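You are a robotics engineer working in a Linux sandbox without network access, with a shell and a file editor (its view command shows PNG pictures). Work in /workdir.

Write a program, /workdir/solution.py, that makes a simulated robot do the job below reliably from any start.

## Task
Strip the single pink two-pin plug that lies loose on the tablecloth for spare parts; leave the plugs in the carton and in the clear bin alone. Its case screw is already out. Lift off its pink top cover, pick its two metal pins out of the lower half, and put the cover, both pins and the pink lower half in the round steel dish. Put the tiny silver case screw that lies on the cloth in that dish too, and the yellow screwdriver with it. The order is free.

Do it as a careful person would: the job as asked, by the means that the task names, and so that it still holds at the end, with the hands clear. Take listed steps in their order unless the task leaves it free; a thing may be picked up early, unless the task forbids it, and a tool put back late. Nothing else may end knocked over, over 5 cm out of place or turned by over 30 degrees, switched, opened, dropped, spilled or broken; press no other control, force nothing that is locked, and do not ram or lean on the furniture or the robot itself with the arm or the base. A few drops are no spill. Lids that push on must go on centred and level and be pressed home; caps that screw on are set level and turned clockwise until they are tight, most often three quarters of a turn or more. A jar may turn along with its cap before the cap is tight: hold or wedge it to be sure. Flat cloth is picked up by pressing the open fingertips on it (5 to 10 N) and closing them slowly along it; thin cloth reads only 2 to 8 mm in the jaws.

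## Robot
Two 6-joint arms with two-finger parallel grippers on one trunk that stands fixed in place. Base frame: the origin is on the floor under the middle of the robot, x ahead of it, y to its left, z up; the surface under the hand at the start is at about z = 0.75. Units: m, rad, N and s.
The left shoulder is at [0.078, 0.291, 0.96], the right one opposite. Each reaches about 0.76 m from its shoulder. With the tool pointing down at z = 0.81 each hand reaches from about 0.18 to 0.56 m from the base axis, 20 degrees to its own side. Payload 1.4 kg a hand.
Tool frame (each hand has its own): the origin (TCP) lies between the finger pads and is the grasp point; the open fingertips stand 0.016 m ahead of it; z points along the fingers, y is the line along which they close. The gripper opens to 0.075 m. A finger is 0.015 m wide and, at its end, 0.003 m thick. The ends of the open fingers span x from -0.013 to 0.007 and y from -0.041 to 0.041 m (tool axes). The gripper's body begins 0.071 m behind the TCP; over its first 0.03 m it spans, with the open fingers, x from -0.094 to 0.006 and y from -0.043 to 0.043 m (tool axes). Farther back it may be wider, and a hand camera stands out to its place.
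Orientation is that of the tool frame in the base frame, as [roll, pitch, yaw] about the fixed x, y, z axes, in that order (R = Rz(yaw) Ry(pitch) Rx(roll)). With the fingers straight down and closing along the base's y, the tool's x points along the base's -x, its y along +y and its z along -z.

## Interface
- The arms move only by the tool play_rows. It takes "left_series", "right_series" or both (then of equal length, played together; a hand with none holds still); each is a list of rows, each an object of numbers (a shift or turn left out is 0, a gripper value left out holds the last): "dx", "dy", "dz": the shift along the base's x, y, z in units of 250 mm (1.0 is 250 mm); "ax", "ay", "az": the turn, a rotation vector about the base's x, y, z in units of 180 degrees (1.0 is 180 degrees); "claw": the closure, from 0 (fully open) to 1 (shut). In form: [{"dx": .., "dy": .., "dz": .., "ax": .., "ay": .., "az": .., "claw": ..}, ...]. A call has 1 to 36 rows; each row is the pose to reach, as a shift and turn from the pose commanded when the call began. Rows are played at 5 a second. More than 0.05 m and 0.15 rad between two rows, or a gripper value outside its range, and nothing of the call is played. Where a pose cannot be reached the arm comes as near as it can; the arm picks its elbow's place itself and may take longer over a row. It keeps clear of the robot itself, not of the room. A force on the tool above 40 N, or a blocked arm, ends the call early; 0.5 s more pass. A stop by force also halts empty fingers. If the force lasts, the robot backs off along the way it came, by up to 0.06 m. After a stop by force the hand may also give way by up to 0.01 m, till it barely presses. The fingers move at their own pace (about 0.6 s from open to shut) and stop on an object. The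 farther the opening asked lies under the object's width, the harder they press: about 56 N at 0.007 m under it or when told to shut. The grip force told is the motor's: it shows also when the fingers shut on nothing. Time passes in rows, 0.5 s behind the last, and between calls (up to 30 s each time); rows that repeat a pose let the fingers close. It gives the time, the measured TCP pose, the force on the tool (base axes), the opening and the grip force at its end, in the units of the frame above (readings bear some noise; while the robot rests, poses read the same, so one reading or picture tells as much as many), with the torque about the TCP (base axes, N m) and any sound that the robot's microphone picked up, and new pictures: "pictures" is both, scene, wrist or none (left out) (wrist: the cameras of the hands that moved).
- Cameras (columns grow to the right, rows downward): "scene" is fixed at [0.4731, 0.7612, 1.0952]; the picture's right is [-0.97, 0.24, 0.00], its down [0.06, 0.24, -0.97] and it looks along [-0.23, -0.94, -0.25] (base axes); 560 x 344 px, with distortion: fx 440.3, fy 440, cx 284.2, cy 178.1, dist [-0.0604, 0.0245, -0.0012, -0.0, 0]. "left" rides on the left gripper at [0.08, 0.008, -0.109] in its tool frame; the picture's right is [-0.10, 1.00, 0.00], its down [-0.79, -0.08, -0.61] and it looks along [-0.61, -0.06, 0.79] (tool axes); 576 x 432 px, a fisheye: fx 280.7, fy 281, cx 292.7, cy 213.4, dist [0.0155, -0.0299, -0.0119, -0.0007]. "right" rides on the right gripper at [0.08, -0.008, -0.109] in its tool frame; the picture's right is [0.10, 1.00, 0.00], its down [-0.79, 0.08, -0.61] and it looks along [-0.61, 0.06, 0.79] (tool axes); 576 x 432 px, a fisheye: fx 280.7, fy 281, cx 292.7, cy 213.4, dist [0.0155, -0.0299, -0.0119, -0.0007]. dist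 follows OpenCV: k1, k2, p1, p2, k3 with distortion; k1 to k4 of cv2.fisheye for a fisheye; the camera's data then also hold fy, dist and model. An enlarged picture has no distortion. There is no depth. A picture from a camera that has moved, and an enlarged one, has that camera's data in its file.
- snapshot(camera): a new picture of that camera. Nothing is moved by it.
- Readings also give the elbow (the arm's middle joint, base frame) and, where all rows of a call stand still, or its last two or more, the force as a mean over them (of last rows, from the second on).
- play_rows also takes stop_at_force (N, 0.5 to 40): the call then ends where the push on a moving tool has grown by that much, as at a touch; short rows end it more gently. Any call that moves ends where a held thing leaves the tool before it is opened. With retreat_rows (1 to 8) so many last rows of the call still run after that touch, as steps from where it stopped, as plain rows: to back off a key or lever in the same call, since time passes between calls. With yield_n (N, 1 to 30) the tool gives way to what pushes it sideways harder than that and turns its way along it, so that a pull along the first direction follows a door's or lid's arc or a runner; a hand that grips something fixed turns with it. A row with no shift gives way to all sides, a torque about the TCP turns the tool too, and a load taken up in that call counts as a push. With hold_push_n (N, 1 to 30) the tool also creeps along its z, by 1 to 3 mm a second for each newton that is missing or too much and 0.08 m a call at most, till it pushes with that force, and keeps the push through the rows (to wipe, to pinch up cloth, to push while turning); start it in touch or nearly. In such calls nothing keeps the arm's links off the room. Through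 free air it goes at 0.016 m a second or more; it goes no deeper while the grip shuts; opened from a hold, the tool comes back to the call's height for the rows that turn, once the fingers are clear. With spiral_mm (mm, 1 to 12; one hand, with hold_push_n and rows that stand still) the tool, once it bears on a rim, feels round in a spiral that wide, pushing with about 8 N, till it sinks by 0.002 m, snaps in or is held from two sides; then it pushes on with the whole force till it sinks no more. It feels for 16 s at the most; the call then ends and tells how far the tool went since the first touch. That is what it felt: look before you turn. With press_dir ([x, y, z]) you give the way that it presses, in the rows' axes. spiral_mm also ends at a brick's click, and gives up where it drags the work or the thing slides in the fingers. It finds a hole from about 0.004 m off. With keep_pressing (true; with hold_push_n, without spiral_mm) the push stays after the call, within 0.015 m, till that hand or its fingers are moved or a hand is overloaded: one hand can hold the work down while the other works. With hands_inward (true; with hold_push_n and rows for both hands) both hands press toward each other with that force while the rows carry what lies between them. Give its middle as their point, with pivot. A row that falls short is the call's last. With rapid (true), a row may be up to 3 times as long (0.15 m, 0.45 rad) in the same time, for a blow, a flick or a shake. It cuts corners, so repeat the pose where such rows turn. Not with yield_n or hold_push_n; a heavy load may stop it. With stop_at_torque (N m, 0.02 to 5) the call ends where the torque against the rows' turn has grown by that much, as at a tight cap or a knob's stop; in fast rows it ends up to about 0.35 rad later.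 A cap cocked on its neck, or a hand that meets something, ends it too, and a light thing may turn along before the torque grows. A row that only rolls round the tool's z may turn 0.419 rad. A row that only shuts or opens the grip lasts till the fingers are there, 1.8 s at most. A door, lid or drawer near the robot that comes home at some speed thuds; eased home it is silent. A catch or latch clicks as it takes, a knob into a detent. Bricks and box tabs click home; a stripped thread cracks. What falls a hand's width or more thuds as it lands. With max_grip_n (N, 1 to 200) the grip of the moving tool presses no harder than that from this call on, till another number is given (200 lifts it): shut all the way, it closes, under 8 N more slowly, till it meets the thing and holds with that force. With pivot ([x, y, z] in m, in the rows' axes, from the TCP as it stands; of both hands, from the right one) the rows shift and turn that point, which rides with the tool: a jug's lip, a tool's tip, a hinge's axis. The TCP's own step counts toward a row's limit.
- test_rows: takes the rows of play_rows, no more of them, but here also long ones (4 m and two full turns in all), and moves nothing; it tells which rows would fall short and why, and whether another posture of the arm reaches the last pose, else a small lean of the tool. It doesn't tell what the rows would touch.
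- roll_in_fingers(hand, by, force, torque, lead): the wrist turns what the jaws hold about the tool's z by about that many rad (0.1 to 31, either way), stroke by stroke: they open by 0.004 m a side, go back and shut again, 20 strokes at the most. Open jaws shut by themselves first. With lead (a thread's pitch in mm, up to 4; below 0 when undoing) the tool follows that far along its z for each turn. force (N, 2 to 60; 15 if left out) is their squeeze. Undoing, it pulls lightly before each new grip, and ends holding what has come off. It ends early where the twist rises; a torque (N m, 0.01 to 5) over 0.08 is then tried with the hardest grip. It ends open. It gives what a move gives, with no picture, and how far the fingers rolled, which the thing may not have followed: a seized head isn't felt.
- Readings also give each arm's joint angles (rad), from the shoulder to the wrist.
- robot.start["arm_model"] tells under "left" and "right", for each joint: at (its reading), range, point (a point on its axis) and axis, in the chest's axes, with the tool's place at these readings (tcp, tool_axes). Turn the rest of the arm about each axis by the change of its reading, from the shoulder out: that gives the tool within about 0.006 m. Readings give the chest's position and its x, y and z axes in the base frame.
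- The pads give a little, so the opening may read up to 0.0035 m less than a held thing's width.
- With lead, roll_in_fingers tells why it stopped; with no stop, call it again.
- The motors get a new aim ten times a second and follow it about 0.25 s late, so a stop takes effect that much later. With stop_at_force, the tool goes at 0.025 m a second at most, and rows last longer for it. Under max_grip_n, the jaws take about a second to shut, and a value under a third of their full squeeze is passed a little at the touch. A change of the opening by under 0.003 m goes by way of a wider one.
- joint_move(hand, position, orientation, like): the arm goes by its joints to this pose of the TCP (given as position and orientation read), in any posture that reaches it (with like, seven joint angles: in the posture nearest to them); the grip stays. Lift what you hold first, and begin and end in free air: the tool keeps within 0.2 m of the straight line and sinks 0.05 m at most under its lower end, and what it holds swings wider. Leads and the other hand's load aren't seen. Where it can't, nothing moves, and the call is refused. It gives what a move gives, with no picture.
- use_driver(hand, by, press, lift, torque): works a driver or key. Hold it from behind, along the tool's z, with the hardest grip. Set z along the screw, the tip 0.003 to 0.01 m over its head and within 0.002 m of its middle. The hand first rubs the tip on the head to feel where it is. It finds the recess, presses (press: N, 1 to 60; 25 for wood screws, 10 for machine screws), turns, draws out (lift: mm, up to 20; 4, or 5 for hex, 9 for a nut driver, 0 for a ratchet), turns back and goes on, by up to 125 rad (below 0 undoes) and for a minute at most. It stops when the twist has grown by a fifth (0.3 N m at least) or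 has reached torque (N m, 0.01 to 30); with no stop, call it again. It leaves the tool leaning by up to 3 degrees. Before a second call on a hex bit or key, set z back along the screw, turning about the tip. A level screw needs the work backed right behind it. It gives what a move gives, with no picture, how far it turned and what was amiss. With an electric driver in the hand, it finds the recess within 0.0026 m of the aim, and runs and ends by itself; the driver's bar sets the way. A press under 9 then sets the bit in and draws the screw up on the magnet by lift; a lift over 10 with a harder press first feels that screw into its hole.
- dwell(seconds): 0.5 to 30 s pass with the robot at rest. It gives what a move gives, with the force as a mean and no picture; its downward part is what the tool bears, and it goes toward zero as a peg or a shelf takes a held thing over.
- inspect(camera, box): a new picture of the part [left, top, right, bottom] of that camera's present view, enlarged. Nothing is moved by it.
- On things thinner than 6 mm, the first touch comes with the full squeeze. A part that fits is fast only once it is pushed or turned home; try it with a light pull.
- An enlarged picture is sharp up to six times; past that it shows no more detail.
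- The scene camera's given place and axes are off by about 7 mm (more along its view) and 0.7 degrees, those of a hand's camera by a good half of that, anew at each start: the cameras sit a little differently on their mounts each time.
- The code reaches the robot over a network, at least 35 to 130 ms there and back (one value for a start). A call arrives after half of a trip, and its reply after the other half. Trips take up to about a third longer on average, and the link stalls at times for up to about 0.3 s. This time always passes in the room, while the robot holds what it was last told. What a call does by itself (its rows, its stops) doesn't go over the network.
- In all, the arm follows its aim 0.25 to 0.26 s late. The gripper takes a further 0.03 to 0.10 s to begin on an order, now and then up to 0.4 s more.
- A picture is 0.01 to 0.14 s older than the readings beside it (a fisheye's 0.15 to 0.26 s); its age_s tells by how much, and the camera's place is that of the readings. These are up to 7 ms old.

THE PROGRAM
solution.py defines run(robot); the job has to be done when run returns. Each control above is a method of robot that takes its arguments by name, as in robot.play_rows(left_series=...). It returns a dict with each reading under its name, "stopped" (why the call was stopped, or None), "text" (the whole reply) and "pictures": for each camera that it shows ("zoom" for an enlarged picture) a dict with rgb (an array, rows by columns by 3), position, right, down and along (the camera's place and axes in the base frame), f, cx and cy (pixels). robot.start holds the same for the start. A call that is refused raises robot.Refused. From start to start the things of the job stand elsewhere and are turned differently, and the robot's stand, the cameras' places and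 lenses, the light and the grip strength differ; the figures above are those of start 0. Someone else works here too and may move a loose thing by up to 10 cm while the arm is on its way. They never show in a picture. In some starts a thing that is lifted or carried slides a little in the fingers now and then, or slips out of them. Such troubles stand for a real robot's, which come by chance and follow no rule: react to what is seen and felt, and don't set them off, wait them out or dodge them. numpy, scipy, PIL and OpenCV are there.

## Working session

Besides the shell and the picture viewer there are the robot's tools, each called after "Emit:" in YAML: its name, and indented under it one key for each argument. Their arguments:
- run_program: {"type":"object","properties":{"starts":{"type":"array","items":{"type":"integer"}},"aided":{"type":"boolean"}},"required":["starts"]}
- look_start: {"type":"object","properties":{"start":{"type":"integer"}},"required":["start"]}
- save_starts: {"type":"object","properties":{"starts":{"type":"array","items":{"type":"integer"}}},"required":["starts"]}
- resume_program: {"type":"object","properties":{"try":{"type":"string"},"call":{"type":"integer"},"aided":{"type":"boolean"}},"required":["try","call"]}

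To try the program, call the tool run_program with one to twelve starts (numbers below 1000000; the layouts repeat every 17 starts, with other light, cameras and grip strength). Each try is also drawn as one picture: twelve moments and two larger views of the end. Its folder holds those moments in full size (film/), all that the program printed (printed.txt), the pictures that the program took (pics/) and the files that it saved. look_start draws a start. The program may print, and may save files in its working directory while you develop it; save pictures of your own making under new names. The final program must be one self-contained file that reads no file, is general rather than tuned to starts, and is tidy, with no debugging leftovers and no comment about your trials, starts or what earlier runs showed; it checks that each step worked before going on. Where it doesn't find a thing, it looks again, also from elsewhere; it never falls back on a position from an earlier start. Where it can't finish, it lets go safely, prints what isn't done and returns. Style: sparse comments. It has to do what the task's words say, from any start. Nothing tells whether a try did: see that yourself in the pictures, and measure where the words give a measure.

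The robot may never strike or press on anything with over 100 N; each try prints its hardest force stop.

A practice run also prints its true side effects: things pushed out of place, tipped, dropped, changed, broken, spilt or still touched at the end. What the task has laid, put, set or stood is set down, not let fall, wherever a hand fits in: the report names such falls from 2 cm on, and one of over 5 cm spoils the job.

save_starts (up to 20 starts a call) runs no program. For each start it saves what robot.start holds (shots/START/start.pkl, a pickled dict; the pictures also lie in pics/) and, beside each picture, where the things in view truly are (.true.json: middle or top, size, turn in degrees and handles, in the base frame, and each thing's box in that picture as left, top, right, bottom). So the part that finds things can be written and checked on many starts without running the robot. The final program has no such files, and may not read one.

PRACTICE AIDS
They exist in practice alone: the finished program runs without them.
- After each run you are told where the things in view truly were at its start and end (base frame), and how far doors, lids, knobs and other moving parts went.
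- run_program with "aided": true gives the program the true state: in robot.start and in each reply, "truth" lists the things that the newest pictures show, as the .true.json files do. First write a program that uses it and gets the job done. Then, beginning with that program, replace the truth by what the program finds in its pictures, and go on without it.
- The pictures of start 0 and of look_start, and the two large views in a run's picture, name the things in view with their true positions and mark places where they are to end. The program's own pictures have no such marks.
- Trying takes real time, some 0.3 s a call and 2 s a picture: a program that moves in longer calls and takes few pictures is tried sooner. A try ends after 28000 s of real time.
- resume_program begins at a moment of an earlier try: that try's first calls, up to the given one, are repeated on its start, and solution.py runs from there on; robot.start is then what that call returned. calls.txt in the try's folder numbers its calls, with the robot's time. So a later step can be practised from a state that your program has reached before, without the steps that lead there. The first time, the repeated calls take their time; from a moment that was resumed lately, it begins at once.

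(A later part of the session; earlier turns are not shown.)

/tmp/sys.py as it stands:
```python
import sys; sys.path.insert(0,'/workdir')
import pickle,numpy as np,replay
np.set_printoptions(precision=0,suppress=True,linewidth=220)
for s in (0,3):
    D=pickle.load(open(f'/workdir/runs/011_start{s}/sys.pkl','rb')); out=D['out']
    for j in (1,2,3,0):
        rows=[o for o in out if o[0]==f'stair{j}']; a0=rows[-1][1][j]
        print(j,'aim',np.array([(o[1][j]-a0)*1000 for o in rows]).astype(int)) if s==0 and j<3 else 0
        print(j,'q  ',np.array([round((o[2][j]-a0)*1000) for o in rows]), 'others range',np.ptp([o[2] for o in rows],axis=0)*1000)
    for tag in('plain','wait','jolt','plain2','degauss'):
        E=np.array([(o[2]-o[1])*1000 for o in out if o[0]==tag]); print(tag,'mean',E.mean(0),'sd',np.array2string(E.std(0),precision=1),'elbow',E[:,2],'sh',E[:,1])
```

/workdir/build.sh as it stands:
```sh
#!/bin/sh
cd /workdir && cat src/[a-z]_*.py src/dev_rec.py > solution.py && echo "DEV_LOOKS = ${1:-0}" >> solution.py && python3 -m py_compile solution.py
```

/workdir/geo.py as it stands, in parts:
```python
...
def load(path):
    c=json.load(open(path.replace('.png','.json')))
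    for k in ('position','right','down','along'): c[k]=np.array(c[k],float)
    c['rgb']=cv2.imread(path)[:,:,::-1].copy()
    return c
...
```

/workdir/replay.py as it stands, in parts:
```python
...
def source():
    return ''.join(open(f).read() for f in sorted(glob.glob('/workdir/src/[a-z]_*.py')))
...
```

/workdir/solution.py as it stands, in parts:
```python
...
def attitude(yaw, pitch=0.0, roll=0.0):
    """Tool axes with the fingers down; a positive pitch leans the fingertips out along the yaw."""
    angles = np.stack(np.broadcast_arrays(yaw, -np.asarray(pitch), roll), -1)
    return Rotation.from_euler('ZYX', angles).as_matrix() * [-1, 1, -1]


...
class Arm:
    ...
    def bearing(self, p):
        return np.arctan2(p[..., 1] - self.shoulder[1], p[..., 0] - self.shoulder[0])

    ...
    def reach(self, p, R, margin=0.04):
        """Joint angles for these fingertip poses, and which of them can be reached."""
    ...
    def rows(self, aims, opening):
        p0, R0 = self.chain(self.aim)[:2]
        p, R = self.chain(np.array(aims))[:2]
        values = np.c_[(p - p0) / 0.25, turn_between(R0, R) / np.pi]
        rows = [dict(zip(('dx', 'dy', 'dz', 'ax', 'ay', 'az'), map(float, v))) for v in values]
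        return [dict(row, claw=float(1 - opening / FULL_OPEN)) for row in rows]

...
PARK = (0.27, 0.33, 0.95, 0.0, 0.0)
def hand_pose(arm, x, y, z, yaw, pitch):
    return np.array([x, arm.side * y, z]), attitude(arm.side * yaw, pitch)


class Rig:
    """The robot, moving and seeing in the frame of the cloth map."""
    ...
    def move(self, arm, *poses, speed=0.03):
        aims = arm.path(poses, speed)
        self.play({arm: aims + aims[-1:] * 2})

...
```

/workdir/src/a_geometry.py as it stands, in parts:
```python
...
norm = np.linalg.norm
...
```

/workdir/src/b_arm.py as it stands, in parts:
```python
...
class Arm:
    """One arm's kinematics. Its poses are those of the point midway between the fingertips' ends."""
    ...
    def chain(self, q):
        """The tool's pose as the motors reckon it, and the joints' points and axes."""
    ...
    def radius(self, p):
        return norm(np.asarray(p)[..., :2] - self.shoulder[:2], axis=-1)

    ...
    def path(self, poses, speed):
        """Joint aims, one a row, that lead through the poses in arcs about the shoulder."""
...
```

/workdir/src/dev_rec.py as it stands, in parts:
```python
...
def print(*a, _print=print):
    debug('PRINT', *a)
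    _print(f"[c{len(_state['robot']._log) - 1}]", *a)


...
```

View /tmp/m1.png

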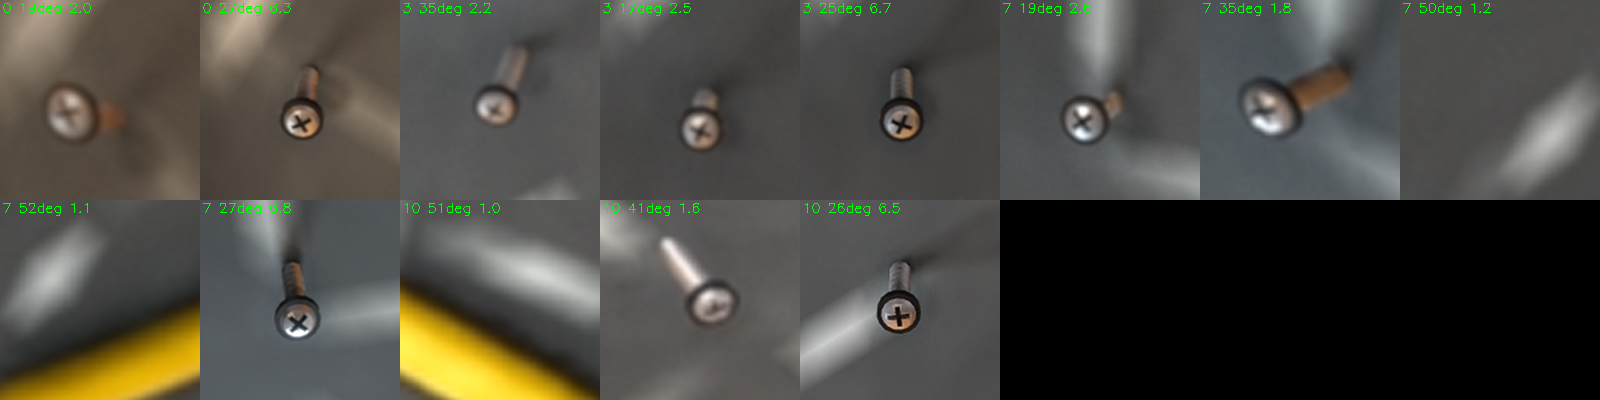

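View /tmp/pv.png

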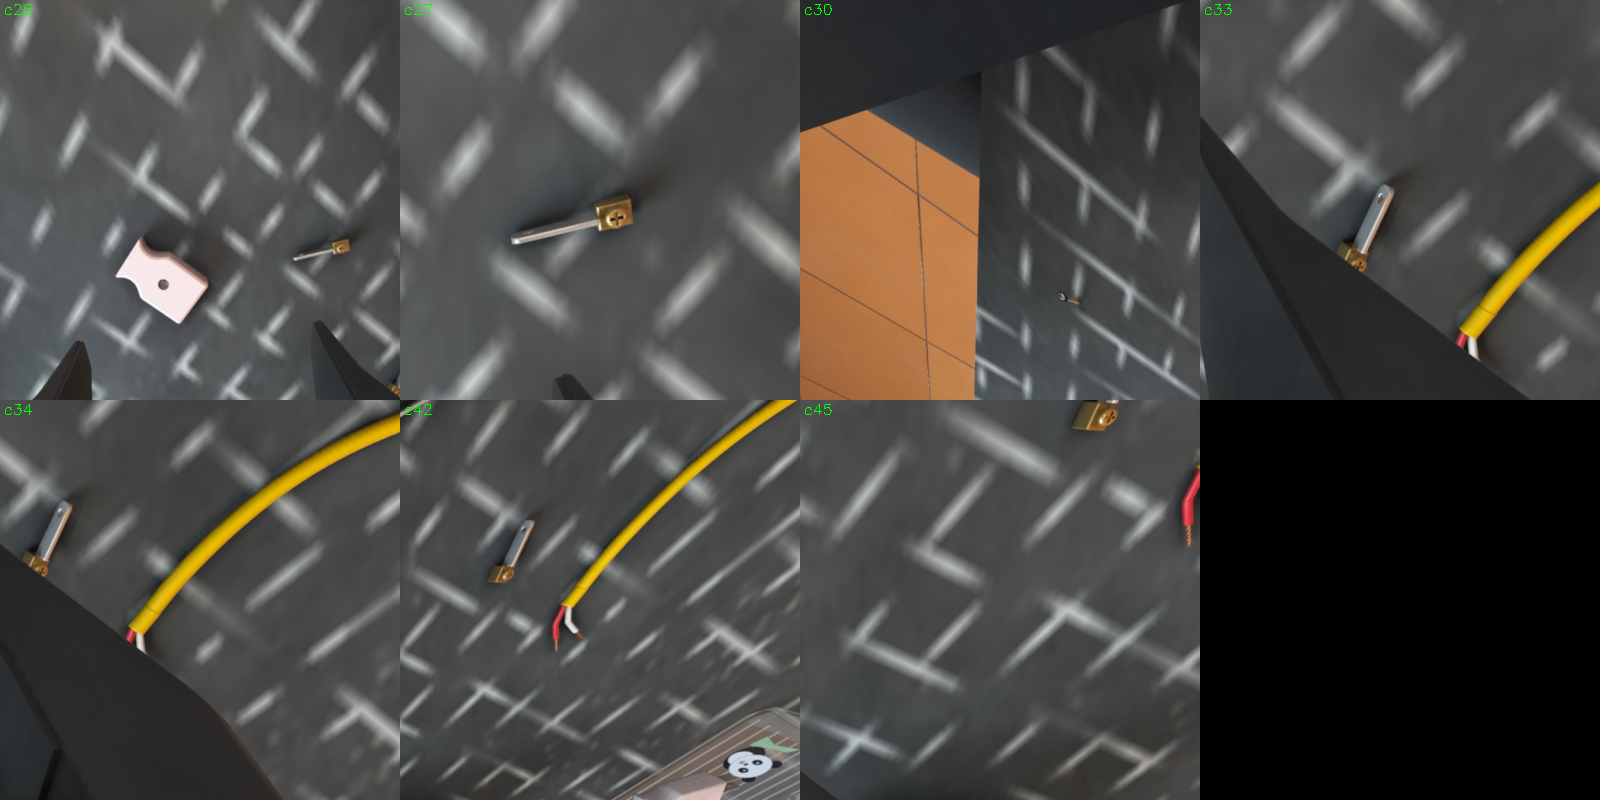

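```bash
cd /workdir
cat > exp_self.py <<'EOF'
def run(robot):
    rig=Rig(robot); arm=rig.arms[0]; out=[]
    rig.move(rig.arms[1],hand_pose(rig.arms[1],*PARK))
    rig.move(arm,(np.array([0.40,0.2,0.85]),attitude(0.0,0.0)))
    for x in (0.2,0.24,0.28):
      for y in (-0.1,0.0,0.1,0.2,0.3,0.4):
        for z in (0.752,0.82):
          for tw,pitch in ((0,0),(0,0.3),(0,-0.25),(1.2,0),(-1.2,0)):
            p=np.array([x,y,z]); R=attitude(arm.bearing(p)+tw,pitch); q,ok=arm.reach(p,R)
            if not ok: continue
            r=robot.test_rows(left_series=arm.rows([q],0.075))
            out.append(((x,y,z,tw,pitch),q,{k:v for k,v in r.items() if k!='pictures'}))
    _pickle.dump(out,open('self.pkl','wb'))
EOF
./build.sh && cat exp_self.py >> solution.py
```

```text
(no output)
```

Emit:
run_program:
  starts: [7]

```text
start 7: the program ran to its end; ended at 23 s after 177 calls; force stops 0; side effects: none; picture: runs/014_start7/film.png
truly, at the start (base frame, m): plug cover middle [0.38, 0.254, 0.762], turned -45.0 degrees; parts dish top [0.452, 0.014, 0.764], turned -27.0 degrees; plug pin middle [0.463, 0.389, 0.754], turned 66.0 degrees; plug pin middle [0.379, 0.341, 0.754], turned -174.0 degrees; upper-row plug middle [0.38, 0.254, 0.754], turned -45.0 degrees; case screw middle [0.232, 0.102, 0.757], turned -3.0 degrees; yellow screwdriver middle [0.282, 0.442, 0.759], turned -100.0 degrees; steel parts dish middle [0.452, 0.014, 0.771], turned -27.0 degrees; wide carton flap middle [0.388, 0.744, 0.841], turned to 214.0 degrees (shut 0.0, open 120.0); carton lock tab middle [0.496, 0.667, 0.803], turned to 165.0 degrees (shut 0.0, open 120.0); previous channel key middle [0.124, 0.701, 0.772], slid to -0.0 (shut 0.0, open 0.001);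 next channel key middle [0.133, 0.709, 0.772], slid to -0.0 (shut 0.0, open 0.001); new pink plug middle [0.431, 0.744, 0.803], turned -13.0 degrees; remote control middle [0.111, 0.706, 0.761], turned -46.0 degrees; new pink plug middle [0.46, 0.738, 0.803], turned -13.0 degrees; volume down key middle [0.106, 0.719, 0.772], slid to -0.0 (shut 0.0, open 0.001)
truly, at the end (base frame, m): plug cover middle [0.38, 0.254, 0.762], turned -45.0 degrees; parts dish top [0.452, 0.014, 0.764], turned -27.0 degrees; plug pin middle [0.463, 0.389, 0.754], turned 66.0 degrees; plug pin middle [0.379, 0.341, 0.754], turned -174.0 degrees; upper-row plug middle [0.38, 0.254, 0.754], turned -45.0 degrees; case screw middle [0.232, 0.102, 0.757], turned -3.0 degrees; yellow screwdriver middle [0.282, 0.442, 0.759], turned -100.0 degrees; steel parts dish middle [0.452, 0.014, 0.771], turned -27.0 degrees; socket box middle [0.666, 0.325, 0.769], turned -16.0 degrees
truly, parts that move: wide carton flap turns from 0 (shut) to 120 (open) degrees: 214 at the start, 214 to 214 on the way, 214 at the end; carton lock tab turns from 0 (shut) to 120 (open) degrees: 165 at the start, 165 to 165 on the way, 165 at the end; previous channel key slides from 0 (shut) to 1 (open) mm: -0 at the start, -0 to -0 on the way, -0 at the end; next channel key slides from 0 (shut) to 1 (open) mm: -0 at the start, -0 to -0 on the way, -0 at the end; volume down key slides from 0 (shut) to 1 (open) mm: -0 at the start, -0 to -0 on the way, -0 at the end; volume up key slides from 0 (shut) to 1 (open) mm: -0 at the start, -0 to -0 on the way, -0 at the end
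```

```bash
cd /workdir && python3 - <<'EOF'
import pickle,collections,re
o=pickle.load(open('runs/014_start7/self.pkl','rb'))
print(len(o),o[-1][2])
C=collections.defaultdict(list)
for k,q,r in o: C[re.sub(r'[-0-9.]+','#',r['text'])[:260]].append((k,r['text']))
for t,l in C.items(): print(len(l),l[0][1][:400],'\n',[k for k,_ in l][:45] if len(l)<80 else '')
EOF
```

```text
175 {'stopped': None, 'text': 'every row is in reach', 'every row is in reach': ''}
23 left hand would fall short: row 1 (row 1: the arm would meet the robot's body; short by 0.045 m and 0.14 rad; no clear posture reaches the last pose from here) 
 [(0.2, -0.1, 0.752, 0, 0), (0.2, -0.1, 0.752, 0, 0.3), (0.2, -0.1, 0.752, 0, -0.25), (0.2, -0.1, 0.752, -1.2, 0), (0.2, -0.1, 0.82, 0, 0), (0.2, -0.1, 0.82, 0, 0.3), (0.2, 0.0, 0.752, 0, 0.3), (0.2, 0.0, 0.752, -1.2, 0), (0.2, 0.0, 0.82, 0, 0), (0.2, 0.0, 0.82, 0, 0.3), (0.2, 0.0, 0.82, 0, -0.25), (0.2, 0.0, 0.82, -1.2, 0), (0.2, 0.1, 0.752, 0, 0.3), (0.2, 0.1, 0.752, -1.2, 0), (0.2, 0.1, 0.82, 0, 0), (0.2, 0.1, 0.82, 0, 0.3), (0.2, 0.1, 0.82, -1.2, 0), (0.2, 0.2, 0.752, -1.2, 0), (0.2, 0.2, 0.82, -1.2, 0), (0.2, 0.3, 0.82, 1.2, 0), (0.2, 0.3, 0.82, -1.2, 0), (0.2, 0.4, 0.752, 1.2, 0), (0.2, 0.4, 0.82, 1.2, 0)]
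123 every row is in reach 
 
29 left hand would fall short: row 1 (row 1: the arm would meet the robot's body; short by 0.032 m and 0.209 rad; no clear posture reaches the last pose from here; it does with the tool turned by [0.035, 0.524, -0.017] rad about the base axes) 
 [(0.2, -0.1, 0.82, -1.2, 0), (0.2, 0.0, 0.752, 0, 0), (0.2, 0.0, 0.752, 0, -0.25), (0.2, 0.1, 0.752, 0, 0), (0.2, 0.1, 0.752, 0, -0.25), (0.2, 0.2, 0.752, 0, 0), (0.2, 0.2, 0.752, 0, 0.3), (0.2, 0.2, 0.752, 1.2, 0), (0.2, 0.2, 0.82, 0, 0.3), (0.2, 0.3, 0.752, 0, 0), (0.2, 0.3, 0.752, 0, 0.3), (0.2, 0.3, 0.752, 1.2, 0), (0.2, 0.3, 0.752, -1.2, 0), (0.2, 0.3, 0.82, 0, 0), (0.2, 0.3, 0.82, 0, 0.3), (0.2, 0.4, 0.752, 0, 0.3), (0.2, 0.4, 0.752, -1.2, 0), (0.2, 0.4, 0.82, 0, 0.3), (0.24, -0.1, 0.752, -1.2, 0), (0.24, 0.0, 0.752, -1.2, 0), (0.24, 0.1, 0.752, 0, 0.3), (0.24, 0.1, 0.752, -1.2, 0), (0.24, 0.2, 0.752, 0, 0.3), (0.24, 0.3, 0.752, 0, 0.3), (0.24, 0.3, 0.82, 0, 0.3), (0.24, 0.4, 0.752, 0, 0.3), (0.28, 0.2, 0.752, 0, 0.3), (0.28, 0.3, 0.752, 0, 0.3), (0.28, 0.4, 0.752, 0, 0.3)]
```

```bash
cd /workdir && cat > /tmp/self.py <<'EOF'
import sys; sys.path.insert(0,'/workdir')
import pickle,numpy as np,replay
exec(replay.source())
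np.set_printoptions(precision=3,suppress=True,linewidth=220)
st=pickle.load(open('/workdir/shots/7/start.pkl','rb')); arm=Arm(st,'left')
o=pickle.load(open('/workdir/runs/014_start7/self.pkl','rb'))
Q=np.array([x[1] for x in o]); bad=np.array(['short' in x[2]['text'] for x in o])
p,R,pts,ax=arm.chain(Q); cam=p+R@arm.mount[1]
F={'wrist x':pts[:,3,0],'cam x':cam[:,0],'wrist r':arm.radius(pts[:,3]),'cam r':arm.radius(cam),'elbow':-Q[:,2],'shoulder':Q[:,1],'wrist d':norm(pts[:,3]-pts[:,1],axis=1)}
for k,v in F.items(): print(k,'worst bad',v[bad].max().round(3),'good below that',(v[~bad]<v[bad].max()).sum(),'of',(~bad).sum())
for i in np.argsort(-cam[:,0]):
    if bad[i] and (cam[i,0]>0.135): print(o[i][0],'wrist',pts[i,3],'cam',cam[i],'q',Q[i,1:4],o[i][2]['text'][42:110])
print('good, nearest'); 
for i in np.argsort(-Q[:,2]):
    if not bad[i] and Q[i,2]>2.33: print(o[i][0],'wrist',pts[i,3],'cam',cam[i],'q',Q[i,1:4])
EOF
python3 /tmp/self.py | cut -c1-190
```

```text
wrist x worst bad 0.261 good below that 42 of 123
cam x worst bad 0.302 good below that 116 of 123
wrist r worst bad 0.529 good below that 123 of 123
cam r worst bad 0.426 good below that 119 of 123
elbow worst bad -0.547 good below that 123 of 123
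shoulder worst bad 1.349 good below that 123 of 123
wrist d worst bad 0.51 good below that 123 of 123
(0.24, -0.1, 0.752, -1.2, 0) wrist [ 0.21  -0.13   1.014] cam [ 0.302 -0.051  0.881] q [0.909 1.347 0.87 ] the arm would meet the robot's body; short by 0.047 m and 0.297 rad;
(0.24, 0.0, 0.752, -1.2, 0) wrist [ 0.214 -0.034  1.012] cam [0.295 0.056 0.879] q [0.626 1.884 0.619] the arm would meet the robot's body; short by 0.032 m and 0.262 rad;
(0.24, 0.1, 0.752, -1.2, 0) wrist [0.221 0.061 1.01 ] cam [0.283 0.166 0.878] q [0.409 2.27  0.454] the arm would meet the robot's body; short by 0.016 m and 0.157 rad;
(0.2, -0.1, 0.82, -1.2, 0) wrist [ 0.168 -0.126  1.082] cam [ 0.267 -0.055  0.949] q [0.742 1.36  1.023] the arm would meet the robot's body; short by 0.032 m and 0.209 rad;
(0.2, -0.1, 0.752, -1.2, 0) wrist [ 0.167 -0.128  1.014] cam [ 0.266 -0.056  0.881] q [0.853 1.452 0.82 ] the arm would meet the robot's body; short by 0.092 m and 0.593 rad;
(0.2, 0.0, 0.82, -1.2, 0) wrist [ 0.171 -0.03   1.08 ] cam [0.262 0.051 0.947] q [0.418 1.895 0.815] the arm would meet the robot's body; short by 0.028 m and 0.227 rad;
(0.2, 0.0, 0.752, -1.2, 0) wrist [ 0.171 -0.031  1.012] cam [0.261 0.05  0.879] q [0.571 1.98  0.576] the arm would meet the robot's body; short by 0.069 m and 0.541 rad;
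(0.2, 0.1, 0.82, -1.2, 0) wrist [0.177 0.065 1.078] cam [0.252 0.161 0.946] q [0.134 2.282 0.715] the arm would meet the robot's body; short by 0.023 m and 0.209 rad;
(0.2, 0.1, 0.752, -1.2, 0) wrist [0.176 0.064 1.01 ] cam [0.251 0.16  0.878] q [0.34  2.38  0.412] the arm would meet the robot's body; short by 0.05 m and 0.436 rad; 
(0.2, 0.2, 0.82, -1.2, 0) wrist [0.191 0.159 1.077] cam [0.229 0.275 0.945] q [-0.128  2.552  0.713] the arm would meet the robot's body; short by 0.016 m and 0.14 rad; 
(0.2, 0.2, 0.752, -1.2, 0) wrist [0.19  0.158 1.009] cam [0.228 0.274 0.877] q [0.142 2.674 0.322] the arm would meet the robot's body; short by 0.031 m and 0.262 rad;
(0.2, 0.4, 0.82, 1.2, 0) wrist [0.191 0.441 1.077] cam [0.213 0.321 0.945] q [-0.127  2.552  0.712] the arm would meet the robot's body; short by 0.022 m and 0.14 rad; 
(0.2, 0.4, 0.752, 1.2, 0) wrist [0.19  0.442 1.009] cam [0.212 0.322 0.877] q [0.142 2.673 0.322] the arm would meet the robot's body; short by 0.041 m and 0.244 rad;
(0.2, -0.1, 0.752, 0, -0.25) wrist [ 0.235 -0.199  0.996] cam [ 0.192 -0.055  0.899] q [1.349 0.547 1.482] the arm would meet the robot's body; short by 0.034 m and 0.105 rad;
(0.2, 0.0, 0.82, 0, -0.25) wrist [ 0.245 -0.094  1.062] cam [0.189 0.045 0.965] q [0.753 1.426 1.202] the arm would meet the robot's body; short by 0.009 m and 0.035 rad;
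(0.2, 0.0, 0.752, 0, -0.25) wrist [ 0.245 -0.095  0.994] cam [0.188 0.044 0.897] q [0.879 1.496 1.007] the arm would meet the robot's body; short by 0.024 m and 0.087 rad;
(0.2, -0.1, 0.82, 0, 0) wrist [ 0.215 -0.139  1.082] cam [ 0.182 -0.023  0.95 ] q [0.854 1.164 1.109] the arm would meet the robot's body; short by 0.018 m and 0.052 rad;
(0.28, 0.2, 0.752, 0, 0.3) wrist [0.25  0.214 1.009] cam [0.181 0.253 0.848] q [0.187 2.61  0.04 ] the arm would meet the robot's body; short by 0.009 m and 0.035 rad;
(0.2, -0.1, 0.752, 0, 0) wrist [ 0.214 -0.14   1.014] cam [ 0.181 -0.024  0.882] q [0.951 1.265 0.91 ] the arm would meet the robot's body; short by 0.045 m and 0.14 rad; 
(0.2, 0.1, 0.752, 0, -0.25) wrist [0.261 0.013 0.992] cam [0.181 0.141 0.895] q [0.628 1.989 0.769] the arm would meet the robot's body; short by 0.011 m and 0.052 rad;
(0.2, 0.3, 0.82, -1.2, 0) wrist [0.217 0.26  1.076] cam [0.18  0.377 0.945] q [-0.26   2.657  0.746] the arm would meet the robot's body; short by 0.011 m and 0.07 rad; 
(0.2, 0.3, 0.752, -1.2, 0) wrist [0.217 0.26  1.008] cam [0.18  0.377 0.877] q [0.046 2.795 0.302] the arm would meet the robot's body; short by 0.026 m and 0.14 rad; 
(0.28, 0.4, 0.752, 0, 0.3) wrist [0.25  0.386 1.009] cam [0.175 0.362 0.848] q [0.187 2.61  0.04 ] the arm would meet the robot's body; short by 0.019 m and 0.035 rad;
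(0.2, 0.0, 0.82, 0, 0) wrist [ 0.219 -0.038  1.08 ] cam [0.174 0.075 0.948] q [0.504 1.765 0.86 ] the arm would meet the robot's body; short by 0.014 m and 0.052 rad;
(0.2, 0.0, 0.752, 0, 0) wrist [ 0.219 -0.039  1.012] cam [0.174 0.074 0.88 ] q [0.645 1.849 0.635] the arm would meet the robot's body; short by 0.033 m and 0.122 rad;
(0.24, 0.1, 0.752, 0, 0.3) wrist [0.217 0.125 1.01 ] cam [0.171 0.188 0.849] q [0.261 2.498 0.073] the arm would meet the robot's body; short by 0.021 m and 0.087 rad;
(0.2, -0.1, 0.82, 0, 0.3) wrist [ 0.19  -0.066  1.082] cam [0.171 0.008 0.92 ] q [0.551 1.681 0.592] the arm would meet the robot's body; short by 0.024 m and 0.087 rad;
(0.2, -0.1, 0.752, 0, 0.3) wrist [ 0.189 -0.067  1.014] cam [0.17  0.007 0.852] q [0.684 1.767 0.372] the arm would meet the robot's body; short by 0.056 m and 0.192 rad;
(0.28, 0.3, 0.752, 0, 0.3) wrist [0.247 0.3   1.009] cam [0.168 0.308 0.848] q [0.122 2.697 0.021] the arm would meet the robot's body; short by 0.017 m and 0.017 rad;
(0.2, 0.3, 0.82, 1.2, 0) wrist [0.217 0.34  1.076] cam [0.165 0.229 0.945] q [-0.26   2.656  0.746] the arm would meet the robot's body; short by 0.011 m and 0.07 rad; 
(0.2, 0.3, 0.752, 1.2, 0) wrist [0.217 0.34  1.008] cam [0.165 0.229 0.877] q [0.046 2.795 0.302] the arm would meet the robot's body; short by 0.025 m and 0.122 rad;
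(0.2, 0.1, 0.82, 0, 0) wrist [0.226 0.065 1.078] cam [0.162 0.169 0.947] q [0.22  2.179 0.734] the arm would meet the robot's body; short by 0.008 m and 0.035 rad;
(0.2, 0.1, 0.752, 0, 0) wrist [0.225 0.064 1.01 ] cam [0.161 0.168 0.879] q [0.409 2.271 0.454] the arm would meet the robot's body; short by 0.021 m and 0.087 rad;
(0.2, 0.0, 0.82, 0, 0.3) wrist [0.186 0.032 1.08 ] cam [0.16  0.104 0.918] q [0.244 2.137 0.446] the arm would meet the robot's body; short by 0.02 m and 0.087 rad; 
(0.2, 0.0, 0.752, 0, 0.3) wrist [0.186 0.031 1.012] cam [0.159 0.103 0.85 ] q [0.426 2.229 0.172] the arm would meet the robot's body; short by 0.044 m and 0.175 rad;
(0.24, 0.2, 0.752, 0, 0.3) wrist [0.211 0.216 1.009] cam [0.146 0.261 0.848] q [0.073 2.752 0.012] the arm would meet the robot's body; short by 0.029 m and 0.087 rad;
(0.2, 0.1, 0.82, 0, 0.3) wrist [0.181 0.129 1.079] cam [0.143 0.196 0.917] q [-0.063  2.486  0.408] the arm would meet the robot's body; short by 0.014 m and 0.07 rad; 
(0.2, 0.1, 0.752, 0, 0.3) wrist [0.181 0.128 1.01 ] cam [0.142 0.195 0.849] q [0.187 2.601 0.043] the arm would meet the robot's body; short by 0.036 m and 0.157 rad;
(0.2, 0.2, 0.752, 0, 0) wrist [0.236 0.175 1.008] cam [0.141 0.252 0.878] q [0.214 2.579 0.346] the arm would meet the robot's body; short by 0.007 m and 0.017 rad;
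(0.2, 0.4, 0.752, -1.2, 0) wrist [0.237 0.377 1.008] cam [0.139 0.451 0.879] q [0.147 2.673 0.321] the arm would meet the robot's body; short by 0.005 m and 0.017 rad;
(0.24, 0.4, 0.752, 0, 0.3) wrist [0.211 0.384 1.009] cam [0.138 0.353 0.848] q [0.073 2.752 0.012] the arm would meet the robot's body; short by 0.042 m and 0.087 rad;
good, nearest
(0.24, 0.3, 0.752, -1.2, 0) wrist [0.257 0.26  1.008] cam [0.22  0.377 0.877] q [0.172 2.641 0.329]
(0.24, 0.3, 0.752, 1.2, 0) wrist [0.257 0.34  1.008] cam [0.205 0.229 0.877] q [0.173 2.641 0.329]
(0.24, 0.2, 0.82, 0, 0.3) wrist [0.211 0.217 1.077] cam [0.146 0.261 0.917] q [-0.217  2.619  0.435]
(0.24, 0.4, 0.82, 0, 0.3) wrist [0.211 0.383 1.077] cam [0.139 0.353 0.917] q [-0.217  2.619  0.435]
(0.2, 0.4, 0.752, 0, 0) wrist [0.236 0.425 1.008] cam [0.131 0.361 0.878] q [0.215 2.579 0.346]
(0.28, 0.3, 0.82, 0, 0.3) wrist [0.247 0.3   1.077] cam [0.168 0.308 0.916] q [-0.152  2.571  0.42 ]
(0.2, 0.2, 0.82, 1.2, 0) wrist [0.237 0.224 1.076] cam [0.13  0.163 0.947] q [-0.122  2.552  0.712]
(0.2, 0.4, 0.82, -1.2, 0) wrist [0.237 0.376 1.076] cam [0.139 0.451 0.947] q [-0.122  2.552  0.712]
(0.24, 0.3, 0.752, 0, 0) wrist [0.284 0.3   1.007] cam [0.161 0.308 0.878] q [0.242 2.546 0.355]
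(0.24, 0.2, 0.752, -1.2, 0) wrist [0.235 0.157 1.008] cam [0.26  0.277 0.877] q [0.242 2.538 0.358]
(0.24, 0.4, 0.752, 1.2, 0) wrist [0.235 0.443 1.008] cam [0.243 0.321 0.877] q [0.243 2.538 0.358]
(0.24, 0.4, 0.752, -1.2, 0) wrist [0.274 0.373 1.008] cam [0.185 0.458 0.878] q [0.246 2.537 0.358]
(0.24, 0.2, 0.752, 1.2, 0) wrist [0.274 0.227 1.008] cam [0.174 0.155 0.878] q [0.246 2.537 0.358]
(0.24, 0.3, 0.82, -1.2, 0) wrist [0.257 0.26  1.076] cam [0.22  0.377 0.945] q [-0.089  2.524  0.707]
(0.24, 0.3, 0.82, 1.2, 0) wrist [0.257 0.34  1.076] cam [0.205 0.229 0.945] q [-0.089  2.523  0.707]
(0.28, 0.2, 0.82, 0, 0.3) wrist [0.25  0.214 1.077] cam [0.182 0.253 0.916] q [-0.065  2.494  0.408]
(0.28, 0.4, 0.82, 0, 0.3) wrist [0.25  0.386 1.077] cam [0.175 0.361 0.917] q [-0.064  2.494  0.408]
(0.28, 0.3, 0.752, -1.2, 0) wrist [0.297 0.26  1.008] cam [0.26  0.377 0.877] q [0.286 2.479 0.376]
(0.28, 0.3, 0.752, 1.2, 0) wrist [0.297 0.34  1.008] cam [0.245 0.229 0.877] q [0.286 2.479 0.377]
(0.2, 0.2, 0.82, 0, 0) wrist [0.236 0.175 1.076] cam [0.141 0.252 0.946] q [-0.032  2.468  0.703]
(0.2, 0.4, 0.82, 0, 0) wrist [0.236 0.425 1.076] cam [0.132 0.361 0.946] q [-0.031  2.467  0.703]
(0.2, 0.3, 0.752, 0, -0.25) wrist [0.306 0.3   0.989] cam [0.155 0.308 0.894] q [0.378 2.467 0.551]
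(0.24, 0.2, 0.752, 0, 0) wrist [0.279 0.179 1.008] cam [0.175 0.245 0.878] q [0.311 2.437 0.391]
(0.24, 0.3, 0.82, 0, 0) wrist [0.285 0.3   1.076] cam [0.162 0.308 0.946] q [0.003 2.437 0.702]
(0.24, 0.4, 0.752, 0, 0) wrist [0.279 0.421 1.008] cam [0.167 0.369 0.878] q [0.311 2.437 0.391]
(0.24, 0.2, 0.82, -1.2, 0) wrist [0.235 0.158 1.077] cam [0.26  0.277 0.945] q [0.006 2.43  0.702]
(0.24, 0.4, 0.82, 1.2, 0) wrist [0.235 0.443 1.077] cam [0.244 0.32  0.945] q [0.006 2.43  0.702]
(0.24, 0.4, 0.82, -1.2, 0) wrist [0.274 0.372 1.076] cam [0.185 0.458 0.946] q [0.01  2.43  0.702]
(0.24, 0.2, 0.82, 1.2, 0) wrist [0.275 0.228 1.076] cam [0.175 0.155 0.946] q [0.01  2.43  0.702]
(0.24, 0.1, 0.82, 0, 0.3) wrist [0.218 0.126 1.078] cam [0.171 0.188 0.917] q [0.034 2.392 0.406]
(0.28, 0.2, 0.752, -1.2, 0) wrist [0.278 0.157 1.008] cam [0.293 0.278 0.877] q [0.342 2.389 0.409]
(0.28, 0.4, 0.752, 1.2, 0) wrist [0.278 0.443 1.008] cam [0.277 0.321 0.877] q [0.342 2.388 0.409]
(0.28, 0.4, 0.752, -1.2, 0) wrist [0.312 0.37  1.008] cam [0.23  0.462 0.878] q [0.345 2.388 0.409]
(0.28, 0.2, 0.752, 1.2, 0) wrist [0.312 0.23  1.008] cam [0.218 0.15  0.878] q [0.345 2.388 0.409]
(0.2, 0.3, 0.82, 0, -0.25) wrist [0.306 0.3   1.057] cam [0.155 0.308 0.962] q [0.136 2.387 0.872]
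(0.2, 0.1, 0.752, 1.2, 0) wrist [0.242 0.11  1.009] cam [0.121 0.087 0.88 ] q [0.345 2.379 0.412]
(0.28, 0.1, 0.752, 0, 0.3) wrist [0.255 0.123 1.01 ] cam [0.202 0.18  0.849] q [0.341 2.378 0.115]
(0.28, 0.3, 0.752, 0, 0) wrist [0.324 0.3   1.007] cam [0.201 0.308 0.878] q [0.353 2.376 0.413]
(0.28, 0.3, 0.82, -1.2, 0) wrist [0.297 0.26  1.076] cam [0.26  0.377 0.945] q [0.062 2.376 0.704]
(0.28, 0.3, 0.82, 1.2, 0) wrist [0.297 0.34  1.076] cam [0.245 0.229 0.945] q [0.062 2.376 0.704]
(0.24, 0.2, 0.82, 0, 0) wrist [0.279 0.179 1.076] cam [0.175 0.245 0.946] q [0.095 2.337 0.708]
(0.24, 0.4, 0.82, 0, 0) wrist [0.279 0.421 1.076] cam [0.168 0.369 0.946] q [0.095 2.337 0.708]
```

```bash
cd /workdir && ls && cat build.sh && wc -l src/*.py
```

```text
__pycache__
an1.py
an2.py
an3.py
ba.py
build.sh
exp.py
exp_core.py
exp_self.py
exp_sys.py
exp_touch.py
fit.py
geo.py
kin.py
lg.py
mont.py
pics
pv.py
reach.py
replay.py
runs
shots
slam.py
solution.py
src
start0
t1.py
t10.py
t2.py
t3.py
t4.py
t5.py
t6.py
t7.py
t8.py
t9.py
#!/bin/sh
cd /workdir && cat src/[a-z]_*.py src/dev_rec.py > solution.py && echo "DEV_LOOKS = ${1:-0}" >> solution.py && python3 -m py_compile solution.py
  178 src/a_geometry.py
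  205 src/b_arm.py
  195 src/c_cloth.py
  192 src/d_things.py
   69 src/dev_rec.py
  141 src/e_rig.py
  125 src/f_plan.py
  307 src/g_job.py
 1412 total
```

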